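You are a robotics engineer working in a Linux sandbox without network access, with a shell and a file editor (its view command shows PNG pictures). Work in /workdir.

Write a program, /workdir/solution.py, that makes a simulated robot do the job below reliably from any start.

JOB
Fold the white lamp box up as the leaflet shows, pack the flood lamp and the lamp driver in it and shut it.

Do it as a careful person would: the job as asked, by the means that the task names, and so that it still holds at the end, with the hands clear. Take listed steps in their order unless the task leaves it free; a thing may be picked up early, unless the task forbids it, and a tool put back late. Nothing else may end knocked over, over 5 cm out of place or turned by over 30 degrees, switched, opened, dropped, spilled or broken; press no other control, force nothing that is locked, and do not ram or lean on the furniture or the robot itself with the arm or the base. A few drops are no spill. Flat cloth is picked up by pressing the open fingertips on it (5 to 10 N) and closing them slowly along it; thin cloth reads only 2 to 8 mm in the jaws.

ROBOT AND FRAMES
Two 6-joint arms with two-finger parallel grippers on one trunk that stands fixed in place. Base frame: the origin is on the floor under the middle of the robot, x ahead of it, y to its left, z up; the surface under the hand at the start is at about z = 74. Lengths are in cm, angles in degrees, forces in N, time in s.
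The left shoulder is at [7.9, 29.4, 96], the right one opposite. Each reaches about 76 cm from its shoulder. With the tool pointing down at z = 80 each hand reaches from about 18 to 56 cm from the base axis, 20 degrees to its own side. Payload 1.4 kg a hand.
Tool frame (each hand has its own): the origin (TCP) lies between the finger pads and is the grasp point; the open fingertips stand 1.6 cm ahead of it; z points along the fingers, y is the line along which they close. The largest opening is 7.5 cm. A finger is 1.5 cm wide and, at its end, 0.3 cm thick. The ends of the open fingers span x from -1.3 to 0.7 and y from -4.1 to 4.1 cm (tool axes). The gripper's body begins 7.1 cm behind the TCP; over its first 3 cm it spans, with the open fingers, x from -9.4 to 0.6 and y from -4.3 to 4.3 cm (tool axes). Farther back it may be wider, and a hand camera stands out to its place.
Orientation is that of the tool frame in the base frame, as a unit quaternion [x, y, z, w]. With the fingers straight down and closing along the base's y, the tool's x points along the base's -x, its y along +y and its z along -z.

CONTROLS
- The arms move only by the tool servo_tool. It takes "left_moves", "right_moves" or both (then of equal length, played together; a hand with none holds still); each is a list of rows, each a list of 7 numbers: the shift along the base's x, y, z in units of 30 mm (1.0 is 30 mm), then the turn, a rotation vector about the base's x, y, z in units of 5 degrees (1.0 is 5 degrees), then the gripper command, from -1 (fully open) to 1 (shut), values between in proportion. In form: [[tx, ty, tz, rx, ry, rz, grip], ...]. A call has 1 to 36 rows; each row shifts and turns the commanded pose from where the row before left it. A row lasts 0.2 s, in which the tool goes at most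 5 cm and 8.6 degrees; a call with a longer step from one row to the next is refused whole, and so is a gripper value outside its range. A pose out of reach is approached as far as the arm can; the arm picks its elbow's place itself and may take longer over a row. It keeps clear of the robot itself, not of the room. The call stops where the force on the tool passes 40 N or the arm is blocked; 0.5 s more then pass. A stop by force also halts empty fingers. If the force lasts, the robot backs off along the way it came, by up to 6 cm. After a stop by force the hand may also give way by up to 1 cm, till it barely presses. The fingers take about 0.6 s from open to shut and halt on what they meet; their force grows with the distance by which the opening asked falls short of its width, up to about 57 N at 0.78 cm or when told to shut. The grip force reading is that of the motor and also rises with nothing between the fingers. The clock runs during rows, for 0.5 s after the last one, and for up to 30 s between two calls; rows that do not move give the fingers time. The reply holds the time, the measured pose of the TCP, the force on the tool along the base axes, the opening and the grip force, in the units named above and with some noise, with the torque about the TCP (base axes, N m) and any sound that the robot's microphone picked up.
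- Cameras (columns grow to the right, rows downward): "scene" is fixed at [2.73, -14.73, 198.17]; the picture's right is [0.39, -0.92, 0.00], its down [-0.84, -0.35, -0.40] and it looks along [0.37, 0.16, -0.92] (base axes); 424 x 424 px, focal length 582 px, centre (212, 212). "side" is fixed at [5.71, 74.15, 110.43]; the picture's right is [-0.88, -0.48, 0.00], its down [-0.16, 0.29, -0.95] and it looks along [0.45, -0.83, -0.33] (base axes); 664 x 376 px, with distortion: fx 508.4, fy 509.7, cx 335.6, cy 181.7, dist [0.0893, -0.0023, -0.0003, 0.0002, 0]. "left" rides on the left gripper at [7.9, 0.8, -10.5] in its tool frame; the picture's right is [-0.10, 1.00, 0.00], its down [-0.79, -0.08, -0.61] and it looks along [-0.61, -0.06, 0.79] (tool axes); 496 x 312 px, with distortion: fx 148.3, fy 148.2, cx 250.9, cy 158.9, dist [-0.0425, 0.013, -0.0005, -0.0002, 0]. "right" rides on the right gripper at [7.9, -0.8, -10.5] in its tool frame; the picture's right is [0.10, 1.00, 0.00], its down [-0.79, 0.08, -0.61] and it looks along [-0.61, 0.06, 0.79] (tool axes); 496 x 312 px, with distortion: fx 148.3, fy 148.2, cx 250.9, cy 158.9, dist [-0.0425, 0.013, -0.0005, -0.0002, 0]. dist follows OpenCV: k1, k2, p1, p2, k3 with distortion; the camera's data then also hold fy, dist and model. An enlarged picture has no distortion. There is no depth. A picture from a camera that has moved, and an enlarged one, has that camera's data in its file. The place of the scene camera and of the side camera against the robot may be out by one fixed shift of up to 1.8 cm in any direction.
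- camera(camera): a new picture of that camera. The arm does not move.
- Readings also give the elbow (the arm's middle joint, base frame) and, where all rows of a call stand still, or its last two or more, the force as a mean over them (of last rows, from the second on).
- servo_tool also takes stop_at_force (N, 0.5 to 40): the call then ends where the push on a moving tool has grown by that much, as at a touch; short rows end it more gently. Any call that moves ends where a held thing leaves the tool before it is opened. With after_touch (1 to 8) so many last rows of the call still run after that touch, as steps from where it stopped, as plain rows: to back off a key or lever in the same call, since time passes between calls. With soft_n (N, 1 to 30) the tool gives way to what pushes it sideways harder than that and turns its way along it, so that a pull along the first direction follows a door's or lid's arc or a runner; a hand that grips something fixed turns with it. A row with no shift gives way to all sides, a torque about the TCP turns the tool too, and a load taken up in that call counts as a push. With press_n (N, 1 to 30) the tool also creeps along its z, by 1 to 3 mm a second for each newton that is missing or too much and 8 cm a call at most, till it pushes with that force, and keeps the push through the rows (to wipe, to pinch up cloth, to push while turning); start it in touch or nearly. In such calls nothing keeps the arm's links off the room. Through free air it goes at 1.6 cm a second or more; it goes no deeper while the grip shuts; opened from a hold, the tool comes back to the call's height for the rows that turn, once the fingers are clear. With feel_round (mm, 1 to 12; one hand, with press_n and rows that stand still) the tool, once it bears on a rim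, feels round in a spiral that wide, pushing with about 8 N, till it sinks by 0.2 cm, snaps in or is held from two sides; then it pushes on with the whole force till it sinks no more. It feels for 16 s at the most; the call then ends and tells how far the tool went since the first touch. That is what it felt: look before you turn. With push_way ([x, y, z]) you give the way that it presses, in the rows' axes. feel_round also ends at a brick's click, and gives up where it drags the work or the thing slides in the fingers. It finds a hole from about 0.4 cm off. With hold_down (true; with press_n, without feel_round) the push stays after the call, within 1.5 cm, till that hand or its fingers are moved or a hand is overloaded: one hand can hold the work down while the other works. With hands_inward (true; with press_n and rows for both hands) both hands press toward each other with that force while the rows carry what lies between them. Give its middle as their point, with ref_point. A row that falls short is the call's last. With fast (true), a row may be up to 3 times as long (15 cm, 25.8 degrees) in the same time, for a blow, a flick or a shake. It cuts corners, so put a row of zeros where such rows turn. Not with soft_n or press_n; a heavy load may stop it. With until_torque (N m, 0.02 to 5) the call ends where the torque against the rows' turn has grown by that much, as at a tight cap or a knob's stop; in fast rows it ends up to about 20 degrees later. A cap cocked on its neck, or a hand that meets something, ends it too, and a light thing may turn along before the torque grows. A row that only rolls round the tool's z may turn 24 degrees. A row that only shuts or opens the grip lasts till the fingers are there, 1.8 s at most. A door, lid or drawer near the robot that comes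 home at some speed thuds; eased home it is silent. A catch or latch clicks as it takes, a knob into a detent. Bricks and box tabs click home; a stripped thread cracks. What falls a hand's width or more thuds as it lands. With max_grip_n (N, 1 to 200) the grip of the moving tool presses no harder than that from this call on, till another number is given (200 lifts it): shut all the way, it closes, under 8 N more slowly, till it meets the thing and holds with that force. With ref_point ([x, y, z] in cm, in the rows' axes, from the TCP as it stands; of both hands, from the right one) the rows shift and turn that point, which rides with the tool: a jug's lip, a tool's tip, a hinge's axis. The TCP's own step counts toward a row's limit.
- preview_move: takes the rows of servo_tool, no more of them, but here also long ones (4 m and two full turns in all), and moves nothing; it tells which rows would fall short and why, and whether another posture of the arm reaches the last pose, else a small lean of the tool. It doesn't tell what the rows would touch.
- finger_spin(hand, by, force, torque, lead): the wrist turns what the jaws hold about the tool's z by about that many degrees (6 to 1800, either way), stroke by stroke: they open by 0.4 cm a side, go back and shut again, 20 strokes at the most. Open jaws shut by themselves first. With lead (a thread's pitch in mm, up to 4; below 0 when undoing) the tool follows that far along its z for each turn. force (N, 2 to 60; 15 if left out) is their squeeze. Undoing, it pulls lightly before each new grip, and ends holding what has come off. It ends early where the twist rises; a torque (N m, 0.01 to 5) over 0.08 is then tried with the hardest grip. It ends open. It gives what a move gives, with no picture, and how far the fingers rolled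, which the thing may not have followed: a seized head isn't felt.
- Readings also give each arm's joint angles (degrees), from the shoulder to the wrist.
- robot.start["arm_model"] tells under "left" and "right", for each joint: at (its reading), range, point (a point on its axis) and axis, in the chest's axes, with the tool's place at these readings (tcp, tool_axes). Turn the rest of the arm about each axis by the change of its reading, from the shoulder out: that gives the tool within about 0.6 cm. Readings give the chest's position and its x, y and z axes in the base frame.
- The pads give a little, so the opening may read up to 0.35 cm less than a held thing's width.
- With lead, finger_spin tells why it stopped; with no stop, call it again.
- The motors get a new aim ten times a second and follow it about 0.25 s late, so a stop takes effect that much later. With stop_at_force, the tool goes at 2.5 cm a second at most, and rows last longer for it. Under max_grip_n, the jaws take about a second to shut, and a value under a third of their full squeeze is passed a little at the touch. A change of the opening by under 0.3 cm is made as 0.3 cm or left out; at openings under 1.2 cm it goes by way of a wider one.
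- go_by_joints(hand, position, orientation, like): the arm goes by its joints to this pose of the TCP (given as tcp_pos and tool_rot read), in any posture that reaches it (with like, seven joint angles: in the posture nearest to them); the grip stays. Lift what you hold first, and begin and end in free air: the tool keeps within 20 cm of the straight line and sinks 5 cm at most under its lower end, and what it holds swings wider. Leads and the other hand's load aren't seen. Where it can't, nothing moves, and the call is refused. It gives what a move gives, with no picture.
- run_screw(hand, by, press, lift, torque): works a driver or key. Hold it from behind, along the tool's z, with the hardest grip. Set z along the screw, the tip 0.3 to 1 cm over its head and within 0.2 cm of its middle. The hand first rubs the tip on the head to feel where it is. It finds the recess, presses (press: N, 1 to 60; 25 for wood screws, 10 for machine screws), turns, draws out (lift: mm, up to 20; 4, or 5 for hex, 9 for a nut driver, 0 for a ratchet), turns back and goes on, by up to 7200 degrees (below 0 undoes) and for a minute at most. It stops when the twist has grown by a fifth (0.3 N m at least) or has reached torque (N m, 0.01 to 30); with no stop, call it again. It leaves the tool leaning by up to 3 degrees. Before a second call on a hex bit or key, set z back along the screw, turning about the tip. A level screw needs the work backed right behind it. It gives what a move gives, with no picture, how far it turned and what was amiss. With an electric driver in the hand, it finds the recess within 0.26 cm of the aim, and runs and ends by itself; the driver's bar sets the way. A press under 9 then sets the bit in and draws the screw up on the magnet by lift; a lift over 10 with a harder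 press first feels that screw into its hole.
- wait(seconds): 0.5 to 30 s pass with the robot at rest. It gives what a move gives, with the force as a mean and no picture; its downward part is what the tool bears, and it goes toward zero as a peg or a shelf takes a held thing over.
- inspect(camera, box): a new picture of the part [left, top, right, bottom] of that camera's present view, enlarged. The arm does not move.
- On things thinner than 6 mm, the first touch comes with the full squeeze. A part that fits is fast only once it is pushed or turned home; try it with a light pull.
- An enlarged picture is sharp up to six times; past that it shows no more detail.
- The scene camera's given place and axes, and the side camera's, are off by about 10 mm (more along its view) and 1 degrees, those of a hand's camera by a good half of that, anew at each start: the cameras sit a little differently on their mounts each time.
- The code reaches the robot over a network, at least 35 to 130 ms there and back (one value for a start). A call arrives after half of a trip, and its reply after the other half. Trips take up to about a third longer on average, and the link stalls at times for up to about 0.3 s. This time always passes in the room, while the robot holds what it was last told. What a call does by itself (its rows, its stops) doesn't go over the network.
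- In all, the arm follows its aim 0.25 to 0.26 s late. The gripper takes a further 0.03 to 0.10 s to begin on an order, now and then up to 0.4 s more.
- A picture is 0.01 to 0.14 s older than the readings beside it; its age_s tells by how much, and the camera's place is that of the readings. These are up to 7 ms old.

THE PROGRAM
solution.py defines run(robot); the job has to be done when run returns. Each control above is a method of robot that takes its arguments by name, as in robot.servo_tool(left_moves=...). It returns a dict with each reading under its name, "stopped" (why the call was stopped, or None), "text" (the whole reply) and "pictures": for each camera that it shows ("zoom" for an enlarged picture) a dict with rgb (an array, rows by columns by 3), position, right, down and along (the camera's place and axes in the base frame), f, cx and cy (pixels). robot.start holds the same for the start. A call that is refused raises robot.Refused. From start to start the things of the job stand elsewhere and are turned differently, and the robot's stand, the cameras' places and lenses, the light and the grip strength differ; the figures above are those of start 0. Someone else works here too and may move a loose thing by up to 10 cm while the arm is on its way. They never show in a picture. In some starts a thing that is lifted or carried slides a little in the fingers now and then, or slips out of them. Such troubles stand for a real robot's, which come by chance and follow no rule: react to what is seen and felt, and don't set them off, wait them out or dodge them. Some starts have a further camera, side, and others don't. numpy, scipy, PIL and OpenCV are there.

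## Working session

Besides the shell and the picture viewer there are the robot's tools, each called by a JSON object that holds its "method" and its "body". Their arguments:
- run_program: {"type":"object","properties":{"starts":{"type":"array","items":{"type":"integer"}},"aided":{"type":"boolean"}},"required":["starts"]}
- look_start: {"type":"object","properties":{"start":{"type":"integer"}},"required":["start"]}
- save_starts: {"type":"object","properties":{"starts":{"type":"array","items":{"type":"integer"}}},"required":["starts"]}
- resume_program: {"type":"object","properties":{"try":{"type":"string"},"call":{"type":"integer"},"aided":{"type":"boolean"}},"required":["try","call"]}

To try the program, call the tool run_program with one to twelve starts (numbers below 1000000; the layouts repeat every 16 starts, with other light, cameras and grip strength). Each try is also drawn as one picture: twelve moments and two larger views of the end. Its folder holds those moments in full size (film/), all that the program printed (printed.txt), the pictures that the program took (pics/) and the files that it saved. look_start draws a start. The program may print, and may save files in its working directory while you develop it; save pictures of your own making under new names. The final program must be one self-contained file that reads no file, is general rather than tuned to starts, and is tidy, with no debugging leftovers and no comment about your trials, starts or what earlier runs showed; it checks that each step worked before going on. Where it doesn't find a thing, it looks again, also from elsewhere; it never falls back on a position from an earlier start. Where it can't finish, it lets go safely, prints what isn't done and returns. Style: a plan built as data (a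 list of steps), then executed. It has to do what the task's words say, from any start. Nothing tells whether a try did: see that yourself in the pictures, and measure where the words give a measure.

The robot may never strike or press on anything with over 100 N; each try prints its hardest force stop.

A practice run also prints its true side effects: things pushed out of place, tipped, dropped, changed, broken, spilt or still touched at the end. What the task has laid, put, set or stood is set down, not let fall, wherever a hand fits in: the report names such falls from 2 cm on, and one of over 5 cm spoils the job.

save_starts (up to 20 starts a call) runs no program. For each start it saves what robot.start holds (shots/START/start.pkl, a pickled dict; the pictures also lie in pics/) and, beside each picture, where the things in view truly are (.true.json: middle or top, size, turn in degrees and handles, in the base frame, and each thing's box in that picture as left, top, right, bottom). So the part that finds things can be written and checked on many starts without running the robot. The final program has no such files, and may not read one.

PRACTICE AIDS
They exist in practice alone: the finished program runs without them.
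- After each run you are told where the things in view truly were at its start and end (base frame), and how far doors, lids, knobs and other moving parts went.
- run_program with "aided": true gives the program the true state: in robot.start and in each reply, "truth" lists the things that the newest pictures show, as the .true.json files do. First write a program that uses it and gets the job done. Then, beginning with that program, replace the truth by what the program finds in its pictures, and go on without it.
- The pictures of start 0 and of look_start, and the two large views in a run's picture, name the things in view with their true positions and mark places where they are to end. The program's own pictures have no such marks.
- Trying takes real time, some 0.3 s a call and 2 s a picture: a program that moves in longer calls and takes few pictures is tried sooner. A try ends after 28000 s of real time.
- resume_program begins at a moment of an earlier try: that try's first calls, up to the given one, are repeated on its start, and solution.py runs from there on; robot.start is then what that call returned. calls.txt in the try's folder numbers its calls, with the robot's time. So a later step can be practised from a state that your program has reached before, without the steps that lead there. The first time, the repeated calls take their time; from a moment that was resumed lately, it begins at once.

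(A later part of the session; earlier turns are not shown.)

```bash
cd /workdir && ls && ls src dev && wc -l src/*.py dev/*.py
```

```text
dev
pics
runs
shots
solution.py
src
start0
dev:
base.py
build.py
clr.py
ctl.py
e1.py
e10.py
e11.py
e12.py
e13.py
e14.py
e15.py
e2.py
e3.py
e4.py
e5.py
e6.py
e7.py
e8.py
e9.py
h.py
kin.py
mont.py
pnp.py
rep.py
tools.py
top.py
vw.py

src:
a_core.py
b_arms.py
c_model.py
d_view.py
d_witems.py
e_eyes.py
f_job.py
g_fold.py
    90 src/a_core.py
   123 src/b_arms.py
    85 src/c_model.py
   118 src/d_view.py
    43 src/d_witems.py
   115 src/e_eyes.py
   196 src/f_job.py
   140 src/g_fold.py
    21 dev/base.py
     6 dev/build.py
    22 dev/clr.py
    66 dev/ctl.py
    34 dev/e1.py
    21 dev/e10.py
    12 dev/e11.py
    25 dev/e12.py
    31 dev/e13.py
    33 dev/e14.py
    31 dev/e15.py
    18 dev/e2.py
    25 dev/e3.py
    13 dev/e4.py
    23 dev/e5.py
    27 dev/e6.py
    26 dev/e7.py
    26 dev/e8.py
    25 dev/e9.py
    32 dev/h.py
    22 dev/kin.py
    15 dev/mont.py
    44 dev/pnp.py
   154 dev/rep.py
    58 dev/tools.py
    25 dev/top.py
    12 dev/vw.py
  1757 total
```

```bash
cd /workdir && cat src/a_core.py src/b_arms.py src/c_model.py
```

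```text
"""Fold a roll-end mailer box, pack the flood lamp and the lamp driver in it and shut it.

Lengths are in cm and angles in degrees. The box frame has its origin under the middle of the box's
floor, x toward the lid, y toward the left side wall and z up. Hand poses are written for the left
hand and are mirrored for the right one.
"""
from typing import NamedTuple

import cv2
import numpy as np
from scipy.optimize import least_squares
from scipy.spatial.transform import Rotation

TABLE = 74.0
LEFT, RIGHT = 1, -1
NAME = {LEFT: 'left', RIGHT: 'right'}
DOWN = np.diag([-1.0, 1.0, -1.0])
TIP = np.array([0.05, 0.0, 1.6])
WIDEST = 7.5


class Trouble(Exception):
    """A step cannot be done."""


def vec(*values):
    return np.array(values, float)


def turn(x=0.0, y=0.0, z=0.0):
    """The rotation matrix of a rotation vector in degrees."""
    return Rotation.from_rotvec([x, y, z], degrees=True).as_matrix()


def turn_of(matrix):
    return Rotation.from_matrix(matrix).as_rotvec(degrees=True)


def cos(angle):
    return np.cos(np.radians(angle))


def sin(angle):
    return np.sin(np.radians(angle))


def wrap(angle, period=360.0):
    return (angle + period / 2) % period - period / 2


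def corners(xs, ys, zs):
    return np.array([(x, y, z) for x in xs for y in ys for z in zs], float)


class Pose(NamedTuple):
    """Where the fingertips are, how the hand is turned and opened, and the force with which it pushes."""
    tip: np.ndarray
    axes: np.ndarray
    gap: float = 0.0
    push: np.ndarray = np.zeros(3)

    def toward(self, other, share):
        axes = turn(*turn_of(other.axes @ self.axes.T) * share) @ self.axes
        return Pose(self.tip + (other.tip - self.tip) * share, axes, self.gap + (other.gap - self.gap) * share,
                    self.push + (other.push - self.push) * share)


class Frame:
    """A place and a heading on the table."""

    def __init__(self, x=0.0, y=0.0, yaw=0.0):
        self.x, self.y, self.yaw = float(x), float(y), float(yaw)
        self.origin, self.axes = vec(x, y, TABLE), turn(z=yaw)

    def to_base(self, points):
        return np.asarray(points, float) @ self.axes.T + self.origin

    def from_base(self, points):
        return (np.asarray(points, float) - self.origin) @ self.axes

    def moved(self, x, y, yaw=0.0):
        """The frame that lies at this place and heading within this one."""
        return Frame(*self.to_base([x, y, 0])[:2], self.yaw + yaw)

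    def pose(self, side, x, y, z, yaw=0.0, ahead=0.0, out=0.0, gap=0.0, push=(0, 0, 0)):
        """Fingertips at (x, y, z); the hand is turned by yaw and then leans ahead (+x) and out (+y)."""
        axes = self.axes @ turn(-side * out, ahead) @ turn(z=side * yaw) @ DOWN
        return Pose(self.to_base([x, side * y, z]), axes, gap, self.axes @ (vec(1, side, 1) * push))


FLANGE = np.array([4.36, 0.0, 16.64])
CAMERA_END = np.array([10.5, 0.0, -11.5])
UPPER_ARM, FOREARM, WRIST_LINK, FOREARM_BEND = 26.4, 25.22, 7.4, 13.76
JOINT_RANGE = np.array([[-148, 173], [-88, 118], [2, 175], [-88, 88], [2, 178], [-118, 118]])
STIFFNESS = np.array([80.0, 80.0, 80.0, 10.0, 10.0, 10.0])
FRICTION = np.array([0.15, 0.8, 0.6, 1.1, 0.9, 1.0])
SOFTNESS = np.array([0.2, 0.2, 0.13])


def forward(side, joints):
    """The tool's place and axes for six joint angles, and a point on and the way of each joint's axis."""
    swing = turn(z=-side * joints[0])
    base = vec(6, 30 * side, 96)
    shoulder = base + swing @ vec(2, 0, 0)
    elbow = shoulder + swing @ turn(y=joints[1])[:, 2] * UPPER_ARM
    cuff = elbow + swing @ turn(y=joints[1] + joints[2] - FOREARM_BEND)[:, 2] * FOREARM
    link = swing @ turn(y=sum(joints[1:4]))
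    wrist = cuff + link[:, 2] * WRIST_LINK
    axes = link @ turn(x=side * (90 - joints[4])) @ turn(z=-side * joints[5])
    ways = [vec(0, 0, -side), swing[:, 1], swing[:, 1], swing[:, 1], -side * link[:, 0], -side * axes[:, 2]]
    return wrist + axes @ FLANGE, axes, np.array([base, shoulder, elbow, cuff, wrist, wrist]), np.array(ways)


def inverse(side, place, axes):
    """The joint angles for a tool pose, and the margin in degrees by which the arm reaches it."""
    wrist = place - axes @ FLANGE - vec(6, 30 * side, 96)
    bearing = np.degrees(np.arctan2(wrist[1], wrist[0]))
    pitch, roll, spin = Rotation.from_matrix(turn(z=-bearing) @ axes).as_euler('YXZ', degrees=True)
    pitch %= 360
    far, high = np.hypot(*wrist[:2]) - 2 - WRIST_LINK * sin(pitch), wrist[2] - WRIST_LINK * cos(pitch)
    span = np.hypot(far, high)
    bend = np.degrees(np.arccos(np.clip((span ** 2 - UPPER_ARM ** 2 - FOREARM ** 2) / (2 * UPPER_ARM * FOREARM), -1, 1)))
    shoulder = np.degrees(np.arctan2(far, high) - np.arctan2(FOREARM * sin(bend), UPPER_ARM + FOREARM * cos(bend)))
    elbow = bend + FOREARM_BEND
    joints = vec(-side * bearing, shoulder, elbow, pitch - shoulder - elbow, 90 - side * roll, -side * spin)
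    margin = min(np.min(joints - JOINT_RANGE[:, 0]), np.min(JOINT_RANGE[:, 1] - joints), 4 * (UPPER_ARM + FOREARM - span))
    return joints, margin


class Arm:
    """One soft arm. It turns a wanted pose into a command that allows for joint errors, friction and load."""

    def __init__(self, side, reading):
        self.side, self.name = side, NAME[side]
        self.errors = np.zeros(6)
        self.note(reading)
        self.aim = self.pose()
        self.rest()

    def note(self, reading):
        self.place = vec(*reading[self.name + '_tcp_pos'])
        self.axes = Rotation.from_quat(reading[self.name + '_tool_rot']).as_matrix()
        self.joints = inverse(self.side, self.place, self.axes)[0]
        self.gap, self.force = reading[self.name + '_finger_gap'], vec(*reading[self.name + '_wrist_force'])

    def pose(self):
        place, axes = forward(self.side, self.joints + self.errors)[:2]
        return Pose(place + axes @ TIP, axes, self.gap)

    def rest(self):
        """After a stop the robot's command is the measured pose."""
        self.aim = self.pose()._replace(gap=self.aim.gap)
        self.command, self.wanted, self.lead = (self.place, self.axes), self.joints, np.zeros(6)

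    def correct(self, errors):
        """Takes over new joint errors, without moving."""
        place, axes = forward(self.side, self.joints_for(self.aim)[0] + errors)[:2]
        self.errors, self.aim = errors, self.aim._replace(tip=place + axes @ TIP, axes=axes)

    def joints_for(self, pose):
        joints, margin = inverse(self.side, pose.tip - pose.axes @ TIP, pose.axes)
        return joints - self.errors, margin

    def allows(self, pose):
        """Whether the arm reaches this pose with its wrist and its camera clear of the robot's trunk."""
        wrist, camera = (pose.tip + pose.axes @ (point - TIP) for point in (-FLANGE, CAMERA_END))
        return wrist[0] > 23 and (camera[0] > 16.5 or camera[2] > 92) and self.joints_for(pose)[1] > 3

    def give(self, joints, push):
        """How far the joints give way when the fingertips push with this force."""
        place, axes, points, ways = forward(self.side, joints)
        return np.degrees(np.cross(ways, place + axes @ TIP - points) @ push / 100 / STIFFNESS)

    def row(self, pose):
        joints = self.joints_for(pose)[0]
        wanted = joints + self.give(joints, pose.push)
        self.lead = np.clip(self.lead + 4 * (wanted - self.wanted), -FRICTION, FRICTION)
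        place, axes = forward(self.side, wanted + self.lead)[:2]
        shift, rotation = place - self.command[0], turn_of(axes @ self.command[1].T)
        self.aim, self.wanted, self.command = pose, wanted, (place, axes)
        return [float(v) for v in (*shift / 3, *rotation / 5, np.clip(1 - 2 * pose.gap / WIDEST, -1, 1))]


class Arms(dict):
    """Both arms, by side."""

    def __init__(self, robot):
        super().__init__({side: Arm(side, robot.start) for side in NAME})
        self.robot, self.reading = robot, robot.start

    def move(self, ways, step=3.5, swing=7.0):
        """ways: for each side a list of poses. The hands pass their n-th poses together."""
        paths = {side: [self[side].aim] for side in ways}
        for k in range(max(map(len, ways.values()))):
            legs = {side: (paths[side][-1], way[min(k, len(way) - 1)]) for side, way in ways.items()}
            count = int(np.ceil(max(max(np.linalg.norm(b.tip - a.tip + (b.push - a.push) * SOFTNESS) / step,
                                        np.linalg.norm(turn_of(b.axes @ a.axes.T)) / swing, 0.1) for a, b in legs.values())))
            for side, (a, b) in legs.items():
                paths[side] += [a.toward(b, n / count) for n in range(1, count + 1)]
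        for first in range(1, len(next(iter(paths.values()))), 36):
            rows = {NAME[side] + '_moves': [self[side].row(pose) for pose in path[first:first + 36]] for side, path in paths.items()}
            every = np.array(sum(rows.values(), []))
            long_rows = np.linalg.norm(every[:, :3], axis=1).max() > 1.65 or np.linalg.norm(every[:, 3:6], axis=1).max() > 1.7
            self.reading = self.robot.servo_tool(**rows, **({'fast': True} if long_rows else {}))
            for arm in self.values():
                arm.note(self.reading)
            if self.reading['stopped'] or 'out of reach' in self.reading['text']:
                for side in ways:
                    self[side].rest()
                return False
        return True


CARD = 0.15
HALF_WIDTH, HALF_LENGTH, HEIGHT = 5.1, 8.58, 6.19
EAR_HINGE, WING_HINGE, LID_DEPTH = 8.35, 7.75, 9.93


def mirrored(points, sx=1, sy=1):
    return [(sx * x, sy * y) for x, y in points]


def symmetric(half):
    return half + mirrored(half[::-1], sy=-1)


def cut_pattern():
    """The flat blank: for each panel its parent, a point on its crease, its outward way and its outline."""
    ear = [(5.3, 8.35), (5.3, 12.5), (5.7, 12.93), (9.6, 12.93), (11.05, 10.45), (11.15, 8.35)]
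    wing = [(11.5, 7.75), (11.8, 9.2), (12.6, 10.5), (14.1, 12.1), (15.8, 12.98), (19.05, 12.98), (20.9, 7.75)]
    corner = [(24.55 + 2.3 * sin(a), 5.03 + 2.3 * cos(a)) for a in (0, 30, 60, 90)]
    notch = [(-11.27, 1.05), (-10.53, 0.74), (-10.22, 0.0)]
    panels = {
        'floor': (None, None, None, symmetric([(-5.1, 8.58), (5.1, 8.58)])),
        'back': ('floor', (5.1, 0), (1, 0), symmetric([(5.1, 8.35), (11.3, 8.35)])),
        'front': ('floor', (-5.1, 0), (-1, 0), symmetric([(-5.1, 8.35), (-11.27, 8.35)] + notch)),
        'lid': ('back', (11.3, 0), (1, 0), symmetric([(11.3, 7.75), (21.23, 7.75)])),
        'tuck': ('lid', (21.23, 0), (1, 0), symmetric([(21.23, 7.33)] + corner))}
    for side, name in NAME.items():
        for part, parent, crease, outline in (
                ('front ear', 'front', 8.35, mirrored(ear, sx=-1)),
                ('back ear', 'back', 8.35, ear),
                ('wing', 'lid', 7.75, wing),
                ('outer', 'floor', 8.58, [(5.2, 8.58), (5.2, 14.77), (-5.2, 14.77), (-5.2, 8.58)]),
                ('top', name + ' outer', 14.77, [(4.9, 14.77), (4.9, 15.26), (-4.9, 15.26), (-4.9, 14.77)]),
                ('inner', name + ' top', 15.26, [(4.9, 15.26), (4.65, 21.15), (-4.65, 21.15), (-4.9, 15.26)])):
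            panels[f'{name} {part}'] = (parent, (0, side * crease), (0, side), mirrored(outline, sy=side))
    return panels


PANELS = cut_pattern()


def folded(angles):
    """For each panel, the turn and the shift that take it from the flat blank to its place in the box frame."""
    places = {'floor': (np.eye(3), np.zeros(3))}
    for name, (parent, point, way, _) in list(PANELS.items())[1:]:
        point, fold = vec(*point, CARD / 2), turn(way[1] * angles[name], -way[0] * angles[name])
        axes, shift = places[parent]
        places[name] = axes @ fold, axes @ (point - fold @ point) + shift
    return places


def on_panel(angles, name, point):
    """Where a point given in the flat blank has got to."""
    axes, shift = folded(angles)[name]
    return np.asarray(point, float) @ axes.T + shift


def rim(name, spacing):
    """Points along a panel's outline in the flat blank, with the outward direction at each."""
    outline = np.array(PANELS[name][3], float)
    sense = np.sign(cv2.contourArea(outline.astype(np.float32), True))
    points, ways = [], []
    for a, b in zip(outline, np.roll(outline, -1, axis=0)):
        length = np.linalg.norm(b - a)
        count = int(round(length / spacing))
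        points += [(*(a + (b - a) * (k + 0.5) / count), CARD / 2) for k in range(count)]
        ways += [(sense * (b[1] - a[1]) / max(length, 1e-6), sense * (a[0] - b[0]) / max(length, 1e-6), 0)] * count
    return np.reshape(points, (-1, 3)), np.reshape(ways, (-1, 3))


def on_blank(points, margin=0.0):
    """Which of these points of the box frame lie on the flat blank, or within margin of it."""
    outlines = [np.float32(panel[3]) for panel in PANELS.values()]
    return np.array([max(cv2.pointPolygonTest(o, (float(p[0]), float(p[1])), True) for o in outlines) >= -margin for p in points])


def blank_outline():
    points, ways = map(np.vstack, zip(*(rim(name, 0.35) for name in PANELS)))
    free = ~on_blank(points + 0.6 * ways, 0.4)
    return points[free], ways[free]


OUTLINE, OUTWARD = blank_outline()
MIDDLE = np.array([5.0, 0.0, 0.0])
```

```bash
cd /workdir && cat src/f_job.py src/g_fold.py
```

```text
class Table:
    """What the pictures have shown of the table: where it is bare, and where its near edge runs."""

    def __init__(self, views, blank):
        self.grid = table_grid(1.0)
        bare = np.zeros(self.grid.shape[:2], bool)
        for view in views:
            bare |= view.read(view.card(), view.project(self.grid)) < -0.9
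        bare = cv2.medianBlur(np.uint8(bare), 3)
        self.edge = float(np.percentile(np.argmax(bare[:, 26:106], axis=0), 30))
        self.bare = cv2.morphologyEx(bare | self.covered([blank], 1.0), cv2.MORPH_CLOSE, np.ones((11, 11)))
        self.bare[self.grid[..., 0] < self.edge] = 0
        self.room = cv2.distanceTransform(self.bare, cv2.DIST_L2, 5)
        ahead = self.bare | (self.grid[..., 0] < self.edge + 8) | (np.abs(self.grid[..., 1]) > 40)
        self.room_ahead = cv2.distanceTransform(np.uint8(ahead), cv2.DIST_L2, 5)

    def cells(self, points):
        return (np.asarray(points)[..., 1::-1] - self.grid[0, 0, 1::-1]).astype(np.float32)

    def covered(self, frames, margin):
        """The cells that the flat blank covers, or nearly, in any of these places."""
        outside = np.ones(self.grid.shape[:2], np.uint8)
        for frame in frames:
            for panel in PANELS.values():
                cv2.fillPoly(outside, [np.int32(self.cells(frame.to_base(np.c_[panel[3], np.zeros(len(panel[3]))])).round())], 0)
        return np.uint8(cv2.distanceTransform(outside, cv2.DIST_L2, 5) <= margin)

    def read(self, image, points):
        return View.read(image, self.cells(np.reshape(points, (-1, 3))) + 0.5).min()

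    def clearance(self, frame):
        return self.read(self.room_ahead, frame.to_base(OUTLINE))

    def has_room(self, pose):
        """Whether the fingertips are over bare table, and the hand clear of what stands behind."""
        return self.read(self.room, pose.tip) > 2.5 and self.read(self.room_ahead, pose.tip + pose.axes @ vec(-9.8, 0, -5.9)) > 1

    def backed_off(self, frame, clearance):
        """The frame, drawn toward the robot till the flat blank is that far from whatever stands behind it."""
        for back in np.arange(0, 20, 0.25):
            drawn = Frame(frame.x - back, frame.y, frame.yaw)
            if self.clearance(drawn) >= clearance:
                return drawn
        return frame

    def route(self, start, goal):
        """Places of the blank on its way to the goal."""
        first, last, spin = start.to_base(MIDDLE), goal.to_base(MIDDLE), wrap(goal.yaw - start.yaw)
        count = int(max(abs(spin) / 5, np.linalg.norm(last - first) / 2)) + 1
        route = [start]
        for k in range(1, count + 1):
            yaw = start.yaw + spin * k / count
            frame = Frame(*(first + (last - first) * k / count - turn(z=yaw) @ MIDDLE)[:2], yaw)
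            route.append(self.backed_off(frame, min(2.5, self.clearance(start) + 0.5 * k)))
        return route


BASE = Frame()
EDGE_PAIRS = [(x, 0, yaw, half) for x, half in ((7.6, 12.93), (-7.6, 12.93), (17.4, 12.98), (3, 21.15), (-3, 21.15)) for yaw in (0, 180)] \
    + [(7.79, y, yaw, 19.06) for y in (3.4, -3.4) for yaw in (90, -90)]
EDGE_POSTURES = [(yaw, ahead, -4) for ahead in (0, -15, 15, -30) for yaw in (0, -30, 30)]
FINGER_HALF = 0.3


class Job:
    """The robot's skills and what it knows of the box."""

    def __init__(self, robot):
        self.robot, self.arms = robot, Arms(robot)
        self.eyes = Eyes(robot, self.arms)
        self.box, self.table, self.items = None, None, {}

    def go(self, ways, frame=None, **pace):
        """Moves the hands through poses, given as such or as the arguments of Frame.pose."""
        frame = frame or self.box
        return self.arms.move({side: [pose if isinstance(pose, Pose) else frame.pose(side, *pose) for pose in way]
                               for side, way in ways.items()}, **pace)

    def both(self, way, frame=None, **pace):
        return self.go({side: way for side in NAME}, frame, **pace)

    def survey(self):
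        self.both([(32, 17, 20, 0, -5, 5, WIDEST)], BASE, step=4.5)
        views = [self.eyes.look(side) for side in NAME]
        blank = self.eyes.find_blank(views)
        middle = blank.to_base(MIDDLE)
        spot = Frame(np.clip(middle[0], 30, 40), np.clip(middle[1], -9, 9))
        for pose in ((-1, 13, 13, -50, 0, 22), (0, 13, 13, 20, -12, 35), (2, 16, 14, 0, -32, 5)):
            self.both([(*pose, WIDEST)], spot, step=4.5)
            views += [self.eyes.look(side) for side in NAME]
        self.box = self.eyes.find_blank(views[2:], blank)
        for view in views:
            self.eyes.place(view)
        self.table, self.views = Table(views, self.box), views
        for view in views:
            for name, item in find_items(view).items():
                if name not in self.items or item.misfit < self.items[name].misfit:
                    self.items[name] = item

    def plan_stroke(self, route):
        """Two opposite edges by which the hands can take the flat blank farthest along the route."""
        def reach(side, frames, half, posture):
            poses = (frame.pose(side, 0, half + 1, 0, *posture) for frame in frames)
            return next((k for k, (frame, pose) in enumerate(zip(frames, poses))
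                         if abs(wrap(frame.yaw)) > 68 or not (self.table.has_room(pose) and self.arms[side].allows(pose))), len(frames))
        plans = []
        for x, y, yaw, half in EDGE_PAIRS:
            frames = [frame.moved(x, y, yaw) for frame in route]
            postures = {side: max(EDGE_POSTURES, key=lambda posture: reach(side, frames, half, posture)) for side in NAME}
            plans.append((frames[:min(reach(side, frames, half, postures[side]) for side in NAME)], half + FINGER_HALF, postures))
        return max(plans, key=lambda plan: len(plan[0]))

    def stroke(self, frames, half, postures):
        """Two fingertips slide on the table with the blank between them."""
        def poses(frame, *way):
            return {side: [frame.pose(side, 0, half + away, z, *postures[side], 0, (0, -squeeze, -press))
                           for away, z, squeeze, press in way] for side in NAME}
        self.go(poses(frames[0], (1.2, 7, 0, 0), (1.2, 1, 0, 0)))
        self.go(poses(frames[0], (1.2, 0, 0, 0), (1.2, 0, 0, 5), (0, 0, 5, 5)), step=0.45)
        ways = {}
        for side in NAME:
            way = [poses(frame, (0, 0, 4, 5))[side][0] for frame in frames]
            pulls = np.gradient([pose.tip for pose in way], axis=0)
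            pulls *= 3 / np.maximum(np.linalg.norm(pulls, axis=1, keepdims=True), 0.3)
            ways[side] = [pose._replace(push=pose.push + pull) for pose, pull in zip(way, pulls)] + [way[-1]]
        self.go(ways, step=1.0)
        self.go(poses(frames[-1], (0, 0, -3, 5), (0.5, 0, -2, 0), (1.5, 1, 0, 0), (2, 6, 0, 0)))

    def look_at_blank(self, guess):
        spot = Frame(*guess.to_base(MIDDLE)[:2])
        spot = Frame(np.clip(spot.x, 30, 40), np.clip(spot.y, -9, 9))
        self.both([(1, 13, 12, 0, -8, 15, WIDEST)], spot, step=4.5)
        self.box = self.eyes.find_blank([self.eyes.look(side) for side in NAME], guess)

    def blank_goal(self):
        """Crosswise before the robot, turned the shorter way."""
        side = LEFT if wrap(self.box.yaw) > 0 else RIGHT
        return self.table.backed_off(Frame(max(34, self.table.edge + 12), -4 * side, 88 * side), 2.5)

    def work_place(self):
        """Where the box stands once its front and back are up."""
        return Frame(max(37, self.table.edge + 11), 0, 0)

    def place_blank(self, goal):
        for _ in range(5):
            if abs(wrap(goal.yaw - self.box.yaw)) < 8 and abs(goal.x - self.box.x) < 2.5 and abs(goal.y - self.box.y) < 3.5:
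                return
            route = self.table.route(self.box, goal)
            frames, half, postures = self.plan_stroke(route)
            self.stroke(frames, half, postures)
            self.look_at_blank(route[len(frames) - 1])

    def stand_by(self, side):
        """A pose up and out of the way."""
        return BASE.pose(side, 32, 24, 16, gap=self.arms[side].aim.gap)

    def grasps(self, side, item, lean=-25):
        """The frames from which this hand can take the item across a width that fits, the handiest first."""
        frames = [(item.frame.moved(0, 0, yaw), item.size[1 - yaw // 90 % 2]) for yaw in (0, 90, 180, 270)]
        return sorted([(frame, width) for frame, width in frames if width < 6 and all(
            self.arms[side].allows(frame.pose(side, 0, 0, z, 0, lean)) for z in (0, 9))], key=lambda grasp: abs(wrap(grasp[0].yaw + 25 * side)))

    def look_closely(self, side, name):
        view = self.eyes.look(side)
        middle = view.project(self.items[name].frame.to_base([0, 0, 1]))
        left, top = np.clip(middle - [80, 50], 0, [336, 212]).astype(int).tolist()
        item = find_items(self.eyes.look(side, [left, top, left + 160, top + 100])).get(name) or find_items(view).get(name)
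        if item:
            self.items[name] = item
        return item

    def pick(self, side, name):
        frame, width = self.grasps(side, self.items[name])[0]
        self.go({side: [(0, 0, 9, 0, -25, 0, WIDEST)], -side: [self.stand_by(-side)]}, frame, step=4.5)
        self.look_closely(side, name)
        frame, width = self.grasps(side, self.items[name])[0]
        self.go({side: [(0, 0, 4, 0, -25, 0, WIDEST)]}, frame)
        self.go({side: [(0, 0, 0.8, 0, -25, 0, WIDEST)] + [(0, 0, 0.8, 0, -25, 0, gap) for gap in (width + 1, width, width - 1, width - 1)]}, frame, step=1.0)
        self.go({side: [(0, 0, 2.5, 0, -25, 0, width - 1)]}, frame, step=1.0)
        return width

    def park(self, goal):
        """Sets the lamp and the driver aside where the blank would sweep over them."""
        grid = self.table.grid
        busy = self.table.covered(self.table.route(self.box, goal), 6.5) | (np.hypot(grid[..., 0] - goal.x, grid[..., 1]) < 30)
        for name, item in list(self.items.items()):
            if not self.table.read(np.float32(busy), item.frame.origin):
                continue
            side = LEFT if item.frame.y > 0 else RIGHT
            spots = grid[(busy == 0) & (self.table.room > 6) & (grid[..., 0] > 31) & (grid[..., 0] < 52)]
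            spot = Frame(*min(spots, key=lambda point: np.linalg.norm(point[:2] - [40, 33 * side]))[:2])
            width = self.pick(side, name)
            self.go({side: [(0, 0, 2.5, 0, -25, 0, width - 1)]}, spot)
            self.go({side: [(0, 0, 0.7, 0, -25, 0, gap) for gap in (width - 1, width - 1, width + 1, WIDEST, WIDEST)]}, spot, step=0.5)
            self.go({side: [(0, 0, 9, 0, -25, 0, WIDEST)]}, spot)
            self.items[name] = item._replace(frame=spot)
def between(first, last, spacing=15):
    return np.linspace(first, last, int(abs(last - first) / spacing) + 2)


def outside(angle, radius):
    """Where a fingertip touches the outside of a panel folded by this angle: across from its crease, and above."""
    return radius * cos(angle) + FINGER_HALF * sin(angle), radius * sin(angle) - FINGER_HALF * cos(angle)


def press_down(job, side, frame, x, y, ahead, out, other):
    """One hand comes down on the card and keeps it pressed on the table, while the other goes to its own start."""
    job.go({side: [(x, y, 9, 0, ahead, out), (x, y, 1, 0, ahead, out)], -side: [other]}, frame)
    job.go({side: [(x, y, CARD, 0, ahead, out, 0, (0, 0, -force)) for force in (0, 15)]}, frame, step=0.45)


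def flick(job, side, frame, x, edge, radius):
    """A fingertip pushes against a flat panel's cut edge and carries it up by friction."""
    def pose(y, z, push=0, press=0):
        return x, y, z, 0, 0, -5, 0, (0, -push, -press)
    y = edge + FINGER_HALF
    job.go({side: [pose(y + 1, 5), pose(y + 1, 1)]}, frame)
    job.go({side: [pose(y + 1, 0), pose(y + 1, 0, 0, 5), pose(y, 0, 10, 5)]}, frame, step=0.45)
    z = frame.from_base(job.arms[side].pose().tip)[2]
    way = [pose(y, z, 10, press) for press in (3.5, 2, 0.5, -1)]
    way += [pose(y + radius * (cos(angle) - 1), z + radius * sin(angle), push) for angle, push in ((10, 10), (20, 10), (30, 10), (45, 9), (62, 5))]
    job.go({side: way}, frame, step=2)
    job.go({side: [pose(y - radius / 2, radius, 0), (x, y + 2, 5, 0, 0, 30)]}, frame)


def hoist(job, side, frame, x, ahead, crease, edge, angle):
    """Pinches the raised end of a row of panels, swings the row up about its first crease, drawn taut, and lets it back."""
    def pose(at, pull, gap=0.0, beyond=0.0):
        radius = edge - crease - 1.8 + beyond
        return (x, crease + radius * cos(at), radius * sin(at), 0, ahead * min(at / 50, 1), np.interp(at, (10, 100), (45, 0)), gap,
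                (0, pull * cos(at), pull * sin(at)))
    job.go({side: [(x, edge + 0.6, 5.1, 0, 0, 45, 4), (x, edge - 2.2, 2.3, 0, 0, 45, 4)]}, frame, step=2)
    job.go({side: [(x, edge - 2.2, 2.3, 0, 0, 45, gap) for gap in (3, 2, 1, 0, 0, 0)]}, frame)
    job.go({side: [pose(at, 5) for at in between(20, angle, 10)] + [pose(angle, 5)] + [pose(at, 3) for at in between(angle, 55, 20)]}, frame, step=2.5)
    job.go({side: [pose(55, 0, 3)] * 3 + [pose(55, 0, 3, 4)]}, frame)


def crosswise(job):
    """The side on which the lid lies, and a frame with the left hand's +y or the right hand's -y toward its end of the blank."""
    side = LEFT if wrap(job.box.yaw) > 0 else RIGHT
    return side, job.box.moved(0, 0, -90 * side)


def wall_arc(x, first, last, force, leans):
    """A fingertip on the outside of the front or back wall takes it from one angle to another."""
    way = []
    for angle in between(first, last):
        across, z = outside(angle, 4.2)
        slant = np.interp(angle, (0, 90, 120), (150, 60, 30))
        way.append((x, HALF_WIDTH + across, z, 0, 0, np.interp(angle, (40, 90, 130), leans), 0, (0, -force * sin(slant), -force * cos(slant))))
    return way


def lift_back(job):
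    side, frame = crosswise(job)
    press_down(job, -side, frame, 0, -1.5, 0, 32, (0, 29, 9))
    for _ in range(5):
        if job.angles['tuck'] + job.angles['lid'] + job.angles['back'] > 15:
            break
        flick(job, side, frame, 0, 26.85, 5.6)
        job.see()
    hoist(job, side, frame, 0, -20, HALF_WIDTH, 26.85, 106)
    job.go({-side: [(0, -1.5, 1, 0, 0, 32), (0, 8, 9, 0, 0, 25)]}, frame)
    job.see()


def fold_front_and_back(job):
    lid_side, frame = crosswise(job)
    side = -lid_side
    job.go({lid_side: [(0, 12, 23, 0, -20, 30), (0, 3, 19, 0, -15, 20)], side: [(2.5, 15, 9)]}, frame)
    press_down(job, lid_side, frame, 0.5, 1.5, 0, 20, (2.5, 15, 9))
    for _ in range(5):
        if job.angles['front'] > 20:
            break
        flick(job, side, frame, 2.5, 11.27, HEIGHT)
        job.see()
    leans = (50, 35, 45)
    job.go({side: [(0, 13, 3, 0, 0, 45)] + wall_arc(0, 12, 90, 1, leans) + wall_arc(0, 100, 145, 4, leans)}, frame, step=2)
    across, z = outside(152, 4.2)
    job.go({side: [(0, HALF_WIDTH + across, z, 0, 0, out, 0, (0, 0, -force)) for out, force in ((45, 8), (58, 14))]}, frame, step=0.6)
    job.go({lid_side: [(0.5, 1.5, 1, 0, 0, 20), (0, 3, 12, 0, -10, 20), (0, 8, 22, 0, -20, 35), (0, 22, 23, 0, -15, 45), (0, 27, 14, 0, 0, 45), (0, 23, 5, 0, 0, 55), (0, 13, 3, 0, 0, 55)]}, frame)
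    leans = (55, 42, 30)
    job.go({lid_side: wall_arc(0, 40, 90, 1, leans) + wall_arc(0, 100, 138, 4, leans)}, frame, step=1.5)
    job.go({side: [(0, HALF_WIDTH + across, z, 0, 0, 58)] + wall_arc(0, 140, 70, 0, (65, 65, 62)) + [(0, 14, 4, 0, 0, 60), (0, 22, 10, 0, 0, 30)]}, frame, step=2)
    job.go({lid_side: wall_arc(0, 145, 160, 6, leans)}, frame, step=0.6)
    job.go({lid_side: wall_arc(0, 150, 70, 0, leans) + [(0, 15, 5, 0, 0, 45), (0, 22, 12, 0, 0, 10)]}, frame, step=1.5)
    job.see()


def turn_box(job):
    """The hand on the lid's side takes the front wall and turns the box till the lid is away from the robot."""
    side, frame = crosswise(job)
    start, goal = job.box, job.work_place()

    def pose(box, z, gap):
        return box.pose(side, -HALF_WIDTH - 0.2, 2.8, z, -90, 0, 22, gap)
    job.go({side: [(-4, 20, 25, 0, -25, 15), (-5, -2, 25, 0, -25, 0, 6), pose(start, 13, 6), pose(start, 8, 6)], -side: [job.stand_by(-side)]}, frame)
    job.go({side: [pose(start, 4, gap) for gap in (6, 4, 2, 1, 0, 0)]}, step=1.5)
    route = [Frame(*(start.origin + (goal.origin - start.origin) * share)[:2], wrap(start.yaw) * (1 - share)) for share in np.linspace(0, 1, 10)]
    job.go({side: [pose(box, 4, 0) for box in route] + [pose(goal, 4, gap) for gap in (0, 2, 4, 4)] + [pose(goal, 9, 4)]}, step=2, swing=5)
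    job.go({side: [(-6, 16, 13, -30, -10, 15)]}, goal)
    job.box = goal
    job.see()


EAR_POSTURES = {'back': ((20, -42, 40), (20, -52, 14)), 'front': ((66, -20, 33), (62, 5, 30))}


def hold_floor(job, side):
    press_down(job, side, job.box, -1, 3, -25, 25, (-3, 18, 10, 0, -25, 15))


def fold_ear(job, side, wall):
    """A fingertip takes an ear round its upright crease as far as it goes, and lets it spring back."""
    name, sign = f'{NAME[side]} {wall} ear', 1 if wall == 'back' else -1

    def pose(angle, force=0.0, radius=3.2, off=0.0):
        angles = {**job.angles, f'left {wall} ear': angle, wall: job.angles[wall] - np.interp(angle, (90, 150), (0, 10))}
        tip = on_panel(angles, f'left {wall} ear', (sign * (HALF_WIDTH + 3.2), EAR_HINGE + radius, -0.35 - off))
        way = np.interp(angle, (0, 90, 150), (20, 90, 120))
        first, last = np.array(EAR_POSTURES[wall])
        return (*tip, *(first + (last - first) * np.clip(angle / 150, 0, 1)), 0, (-sign * force * cos(way), -force * sin(way), 0))
    start = min(job.angles[name], 90)
    entry = pose(start, 0, 7, 1.5)
    job.go({side: [(entry[0], max(entry[1], 16), 9, *entry[3:]), entry, pose(start, 0, 3.2, 1.2)]})
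    job.go({side: [pose(angle, np.interp(angle, (0, 150), (1, 4))) for angle in between(start, 150)] + [pose(158, 5)] * 2}, step=1.2)
    job.go({side: [pose(angle) for angle in between(150, 70, 20)] + [(*pose(70)[:1], 15, 6, *pose(70)[3:])]}, step=2)
    job.see()


def fold_ears(job, side):
    hold_floor(job, -side)
    job.see()
    fold_ear(job, side, 'back')
    fold_ear(job, side, 'front')
    job.go({-side: [(-1, 3, 1, 0, -25, 25), (-4, 7, 10, 0, -25, 20)], side: [(-3, 18, 10, 0, -25, 15)]})
```

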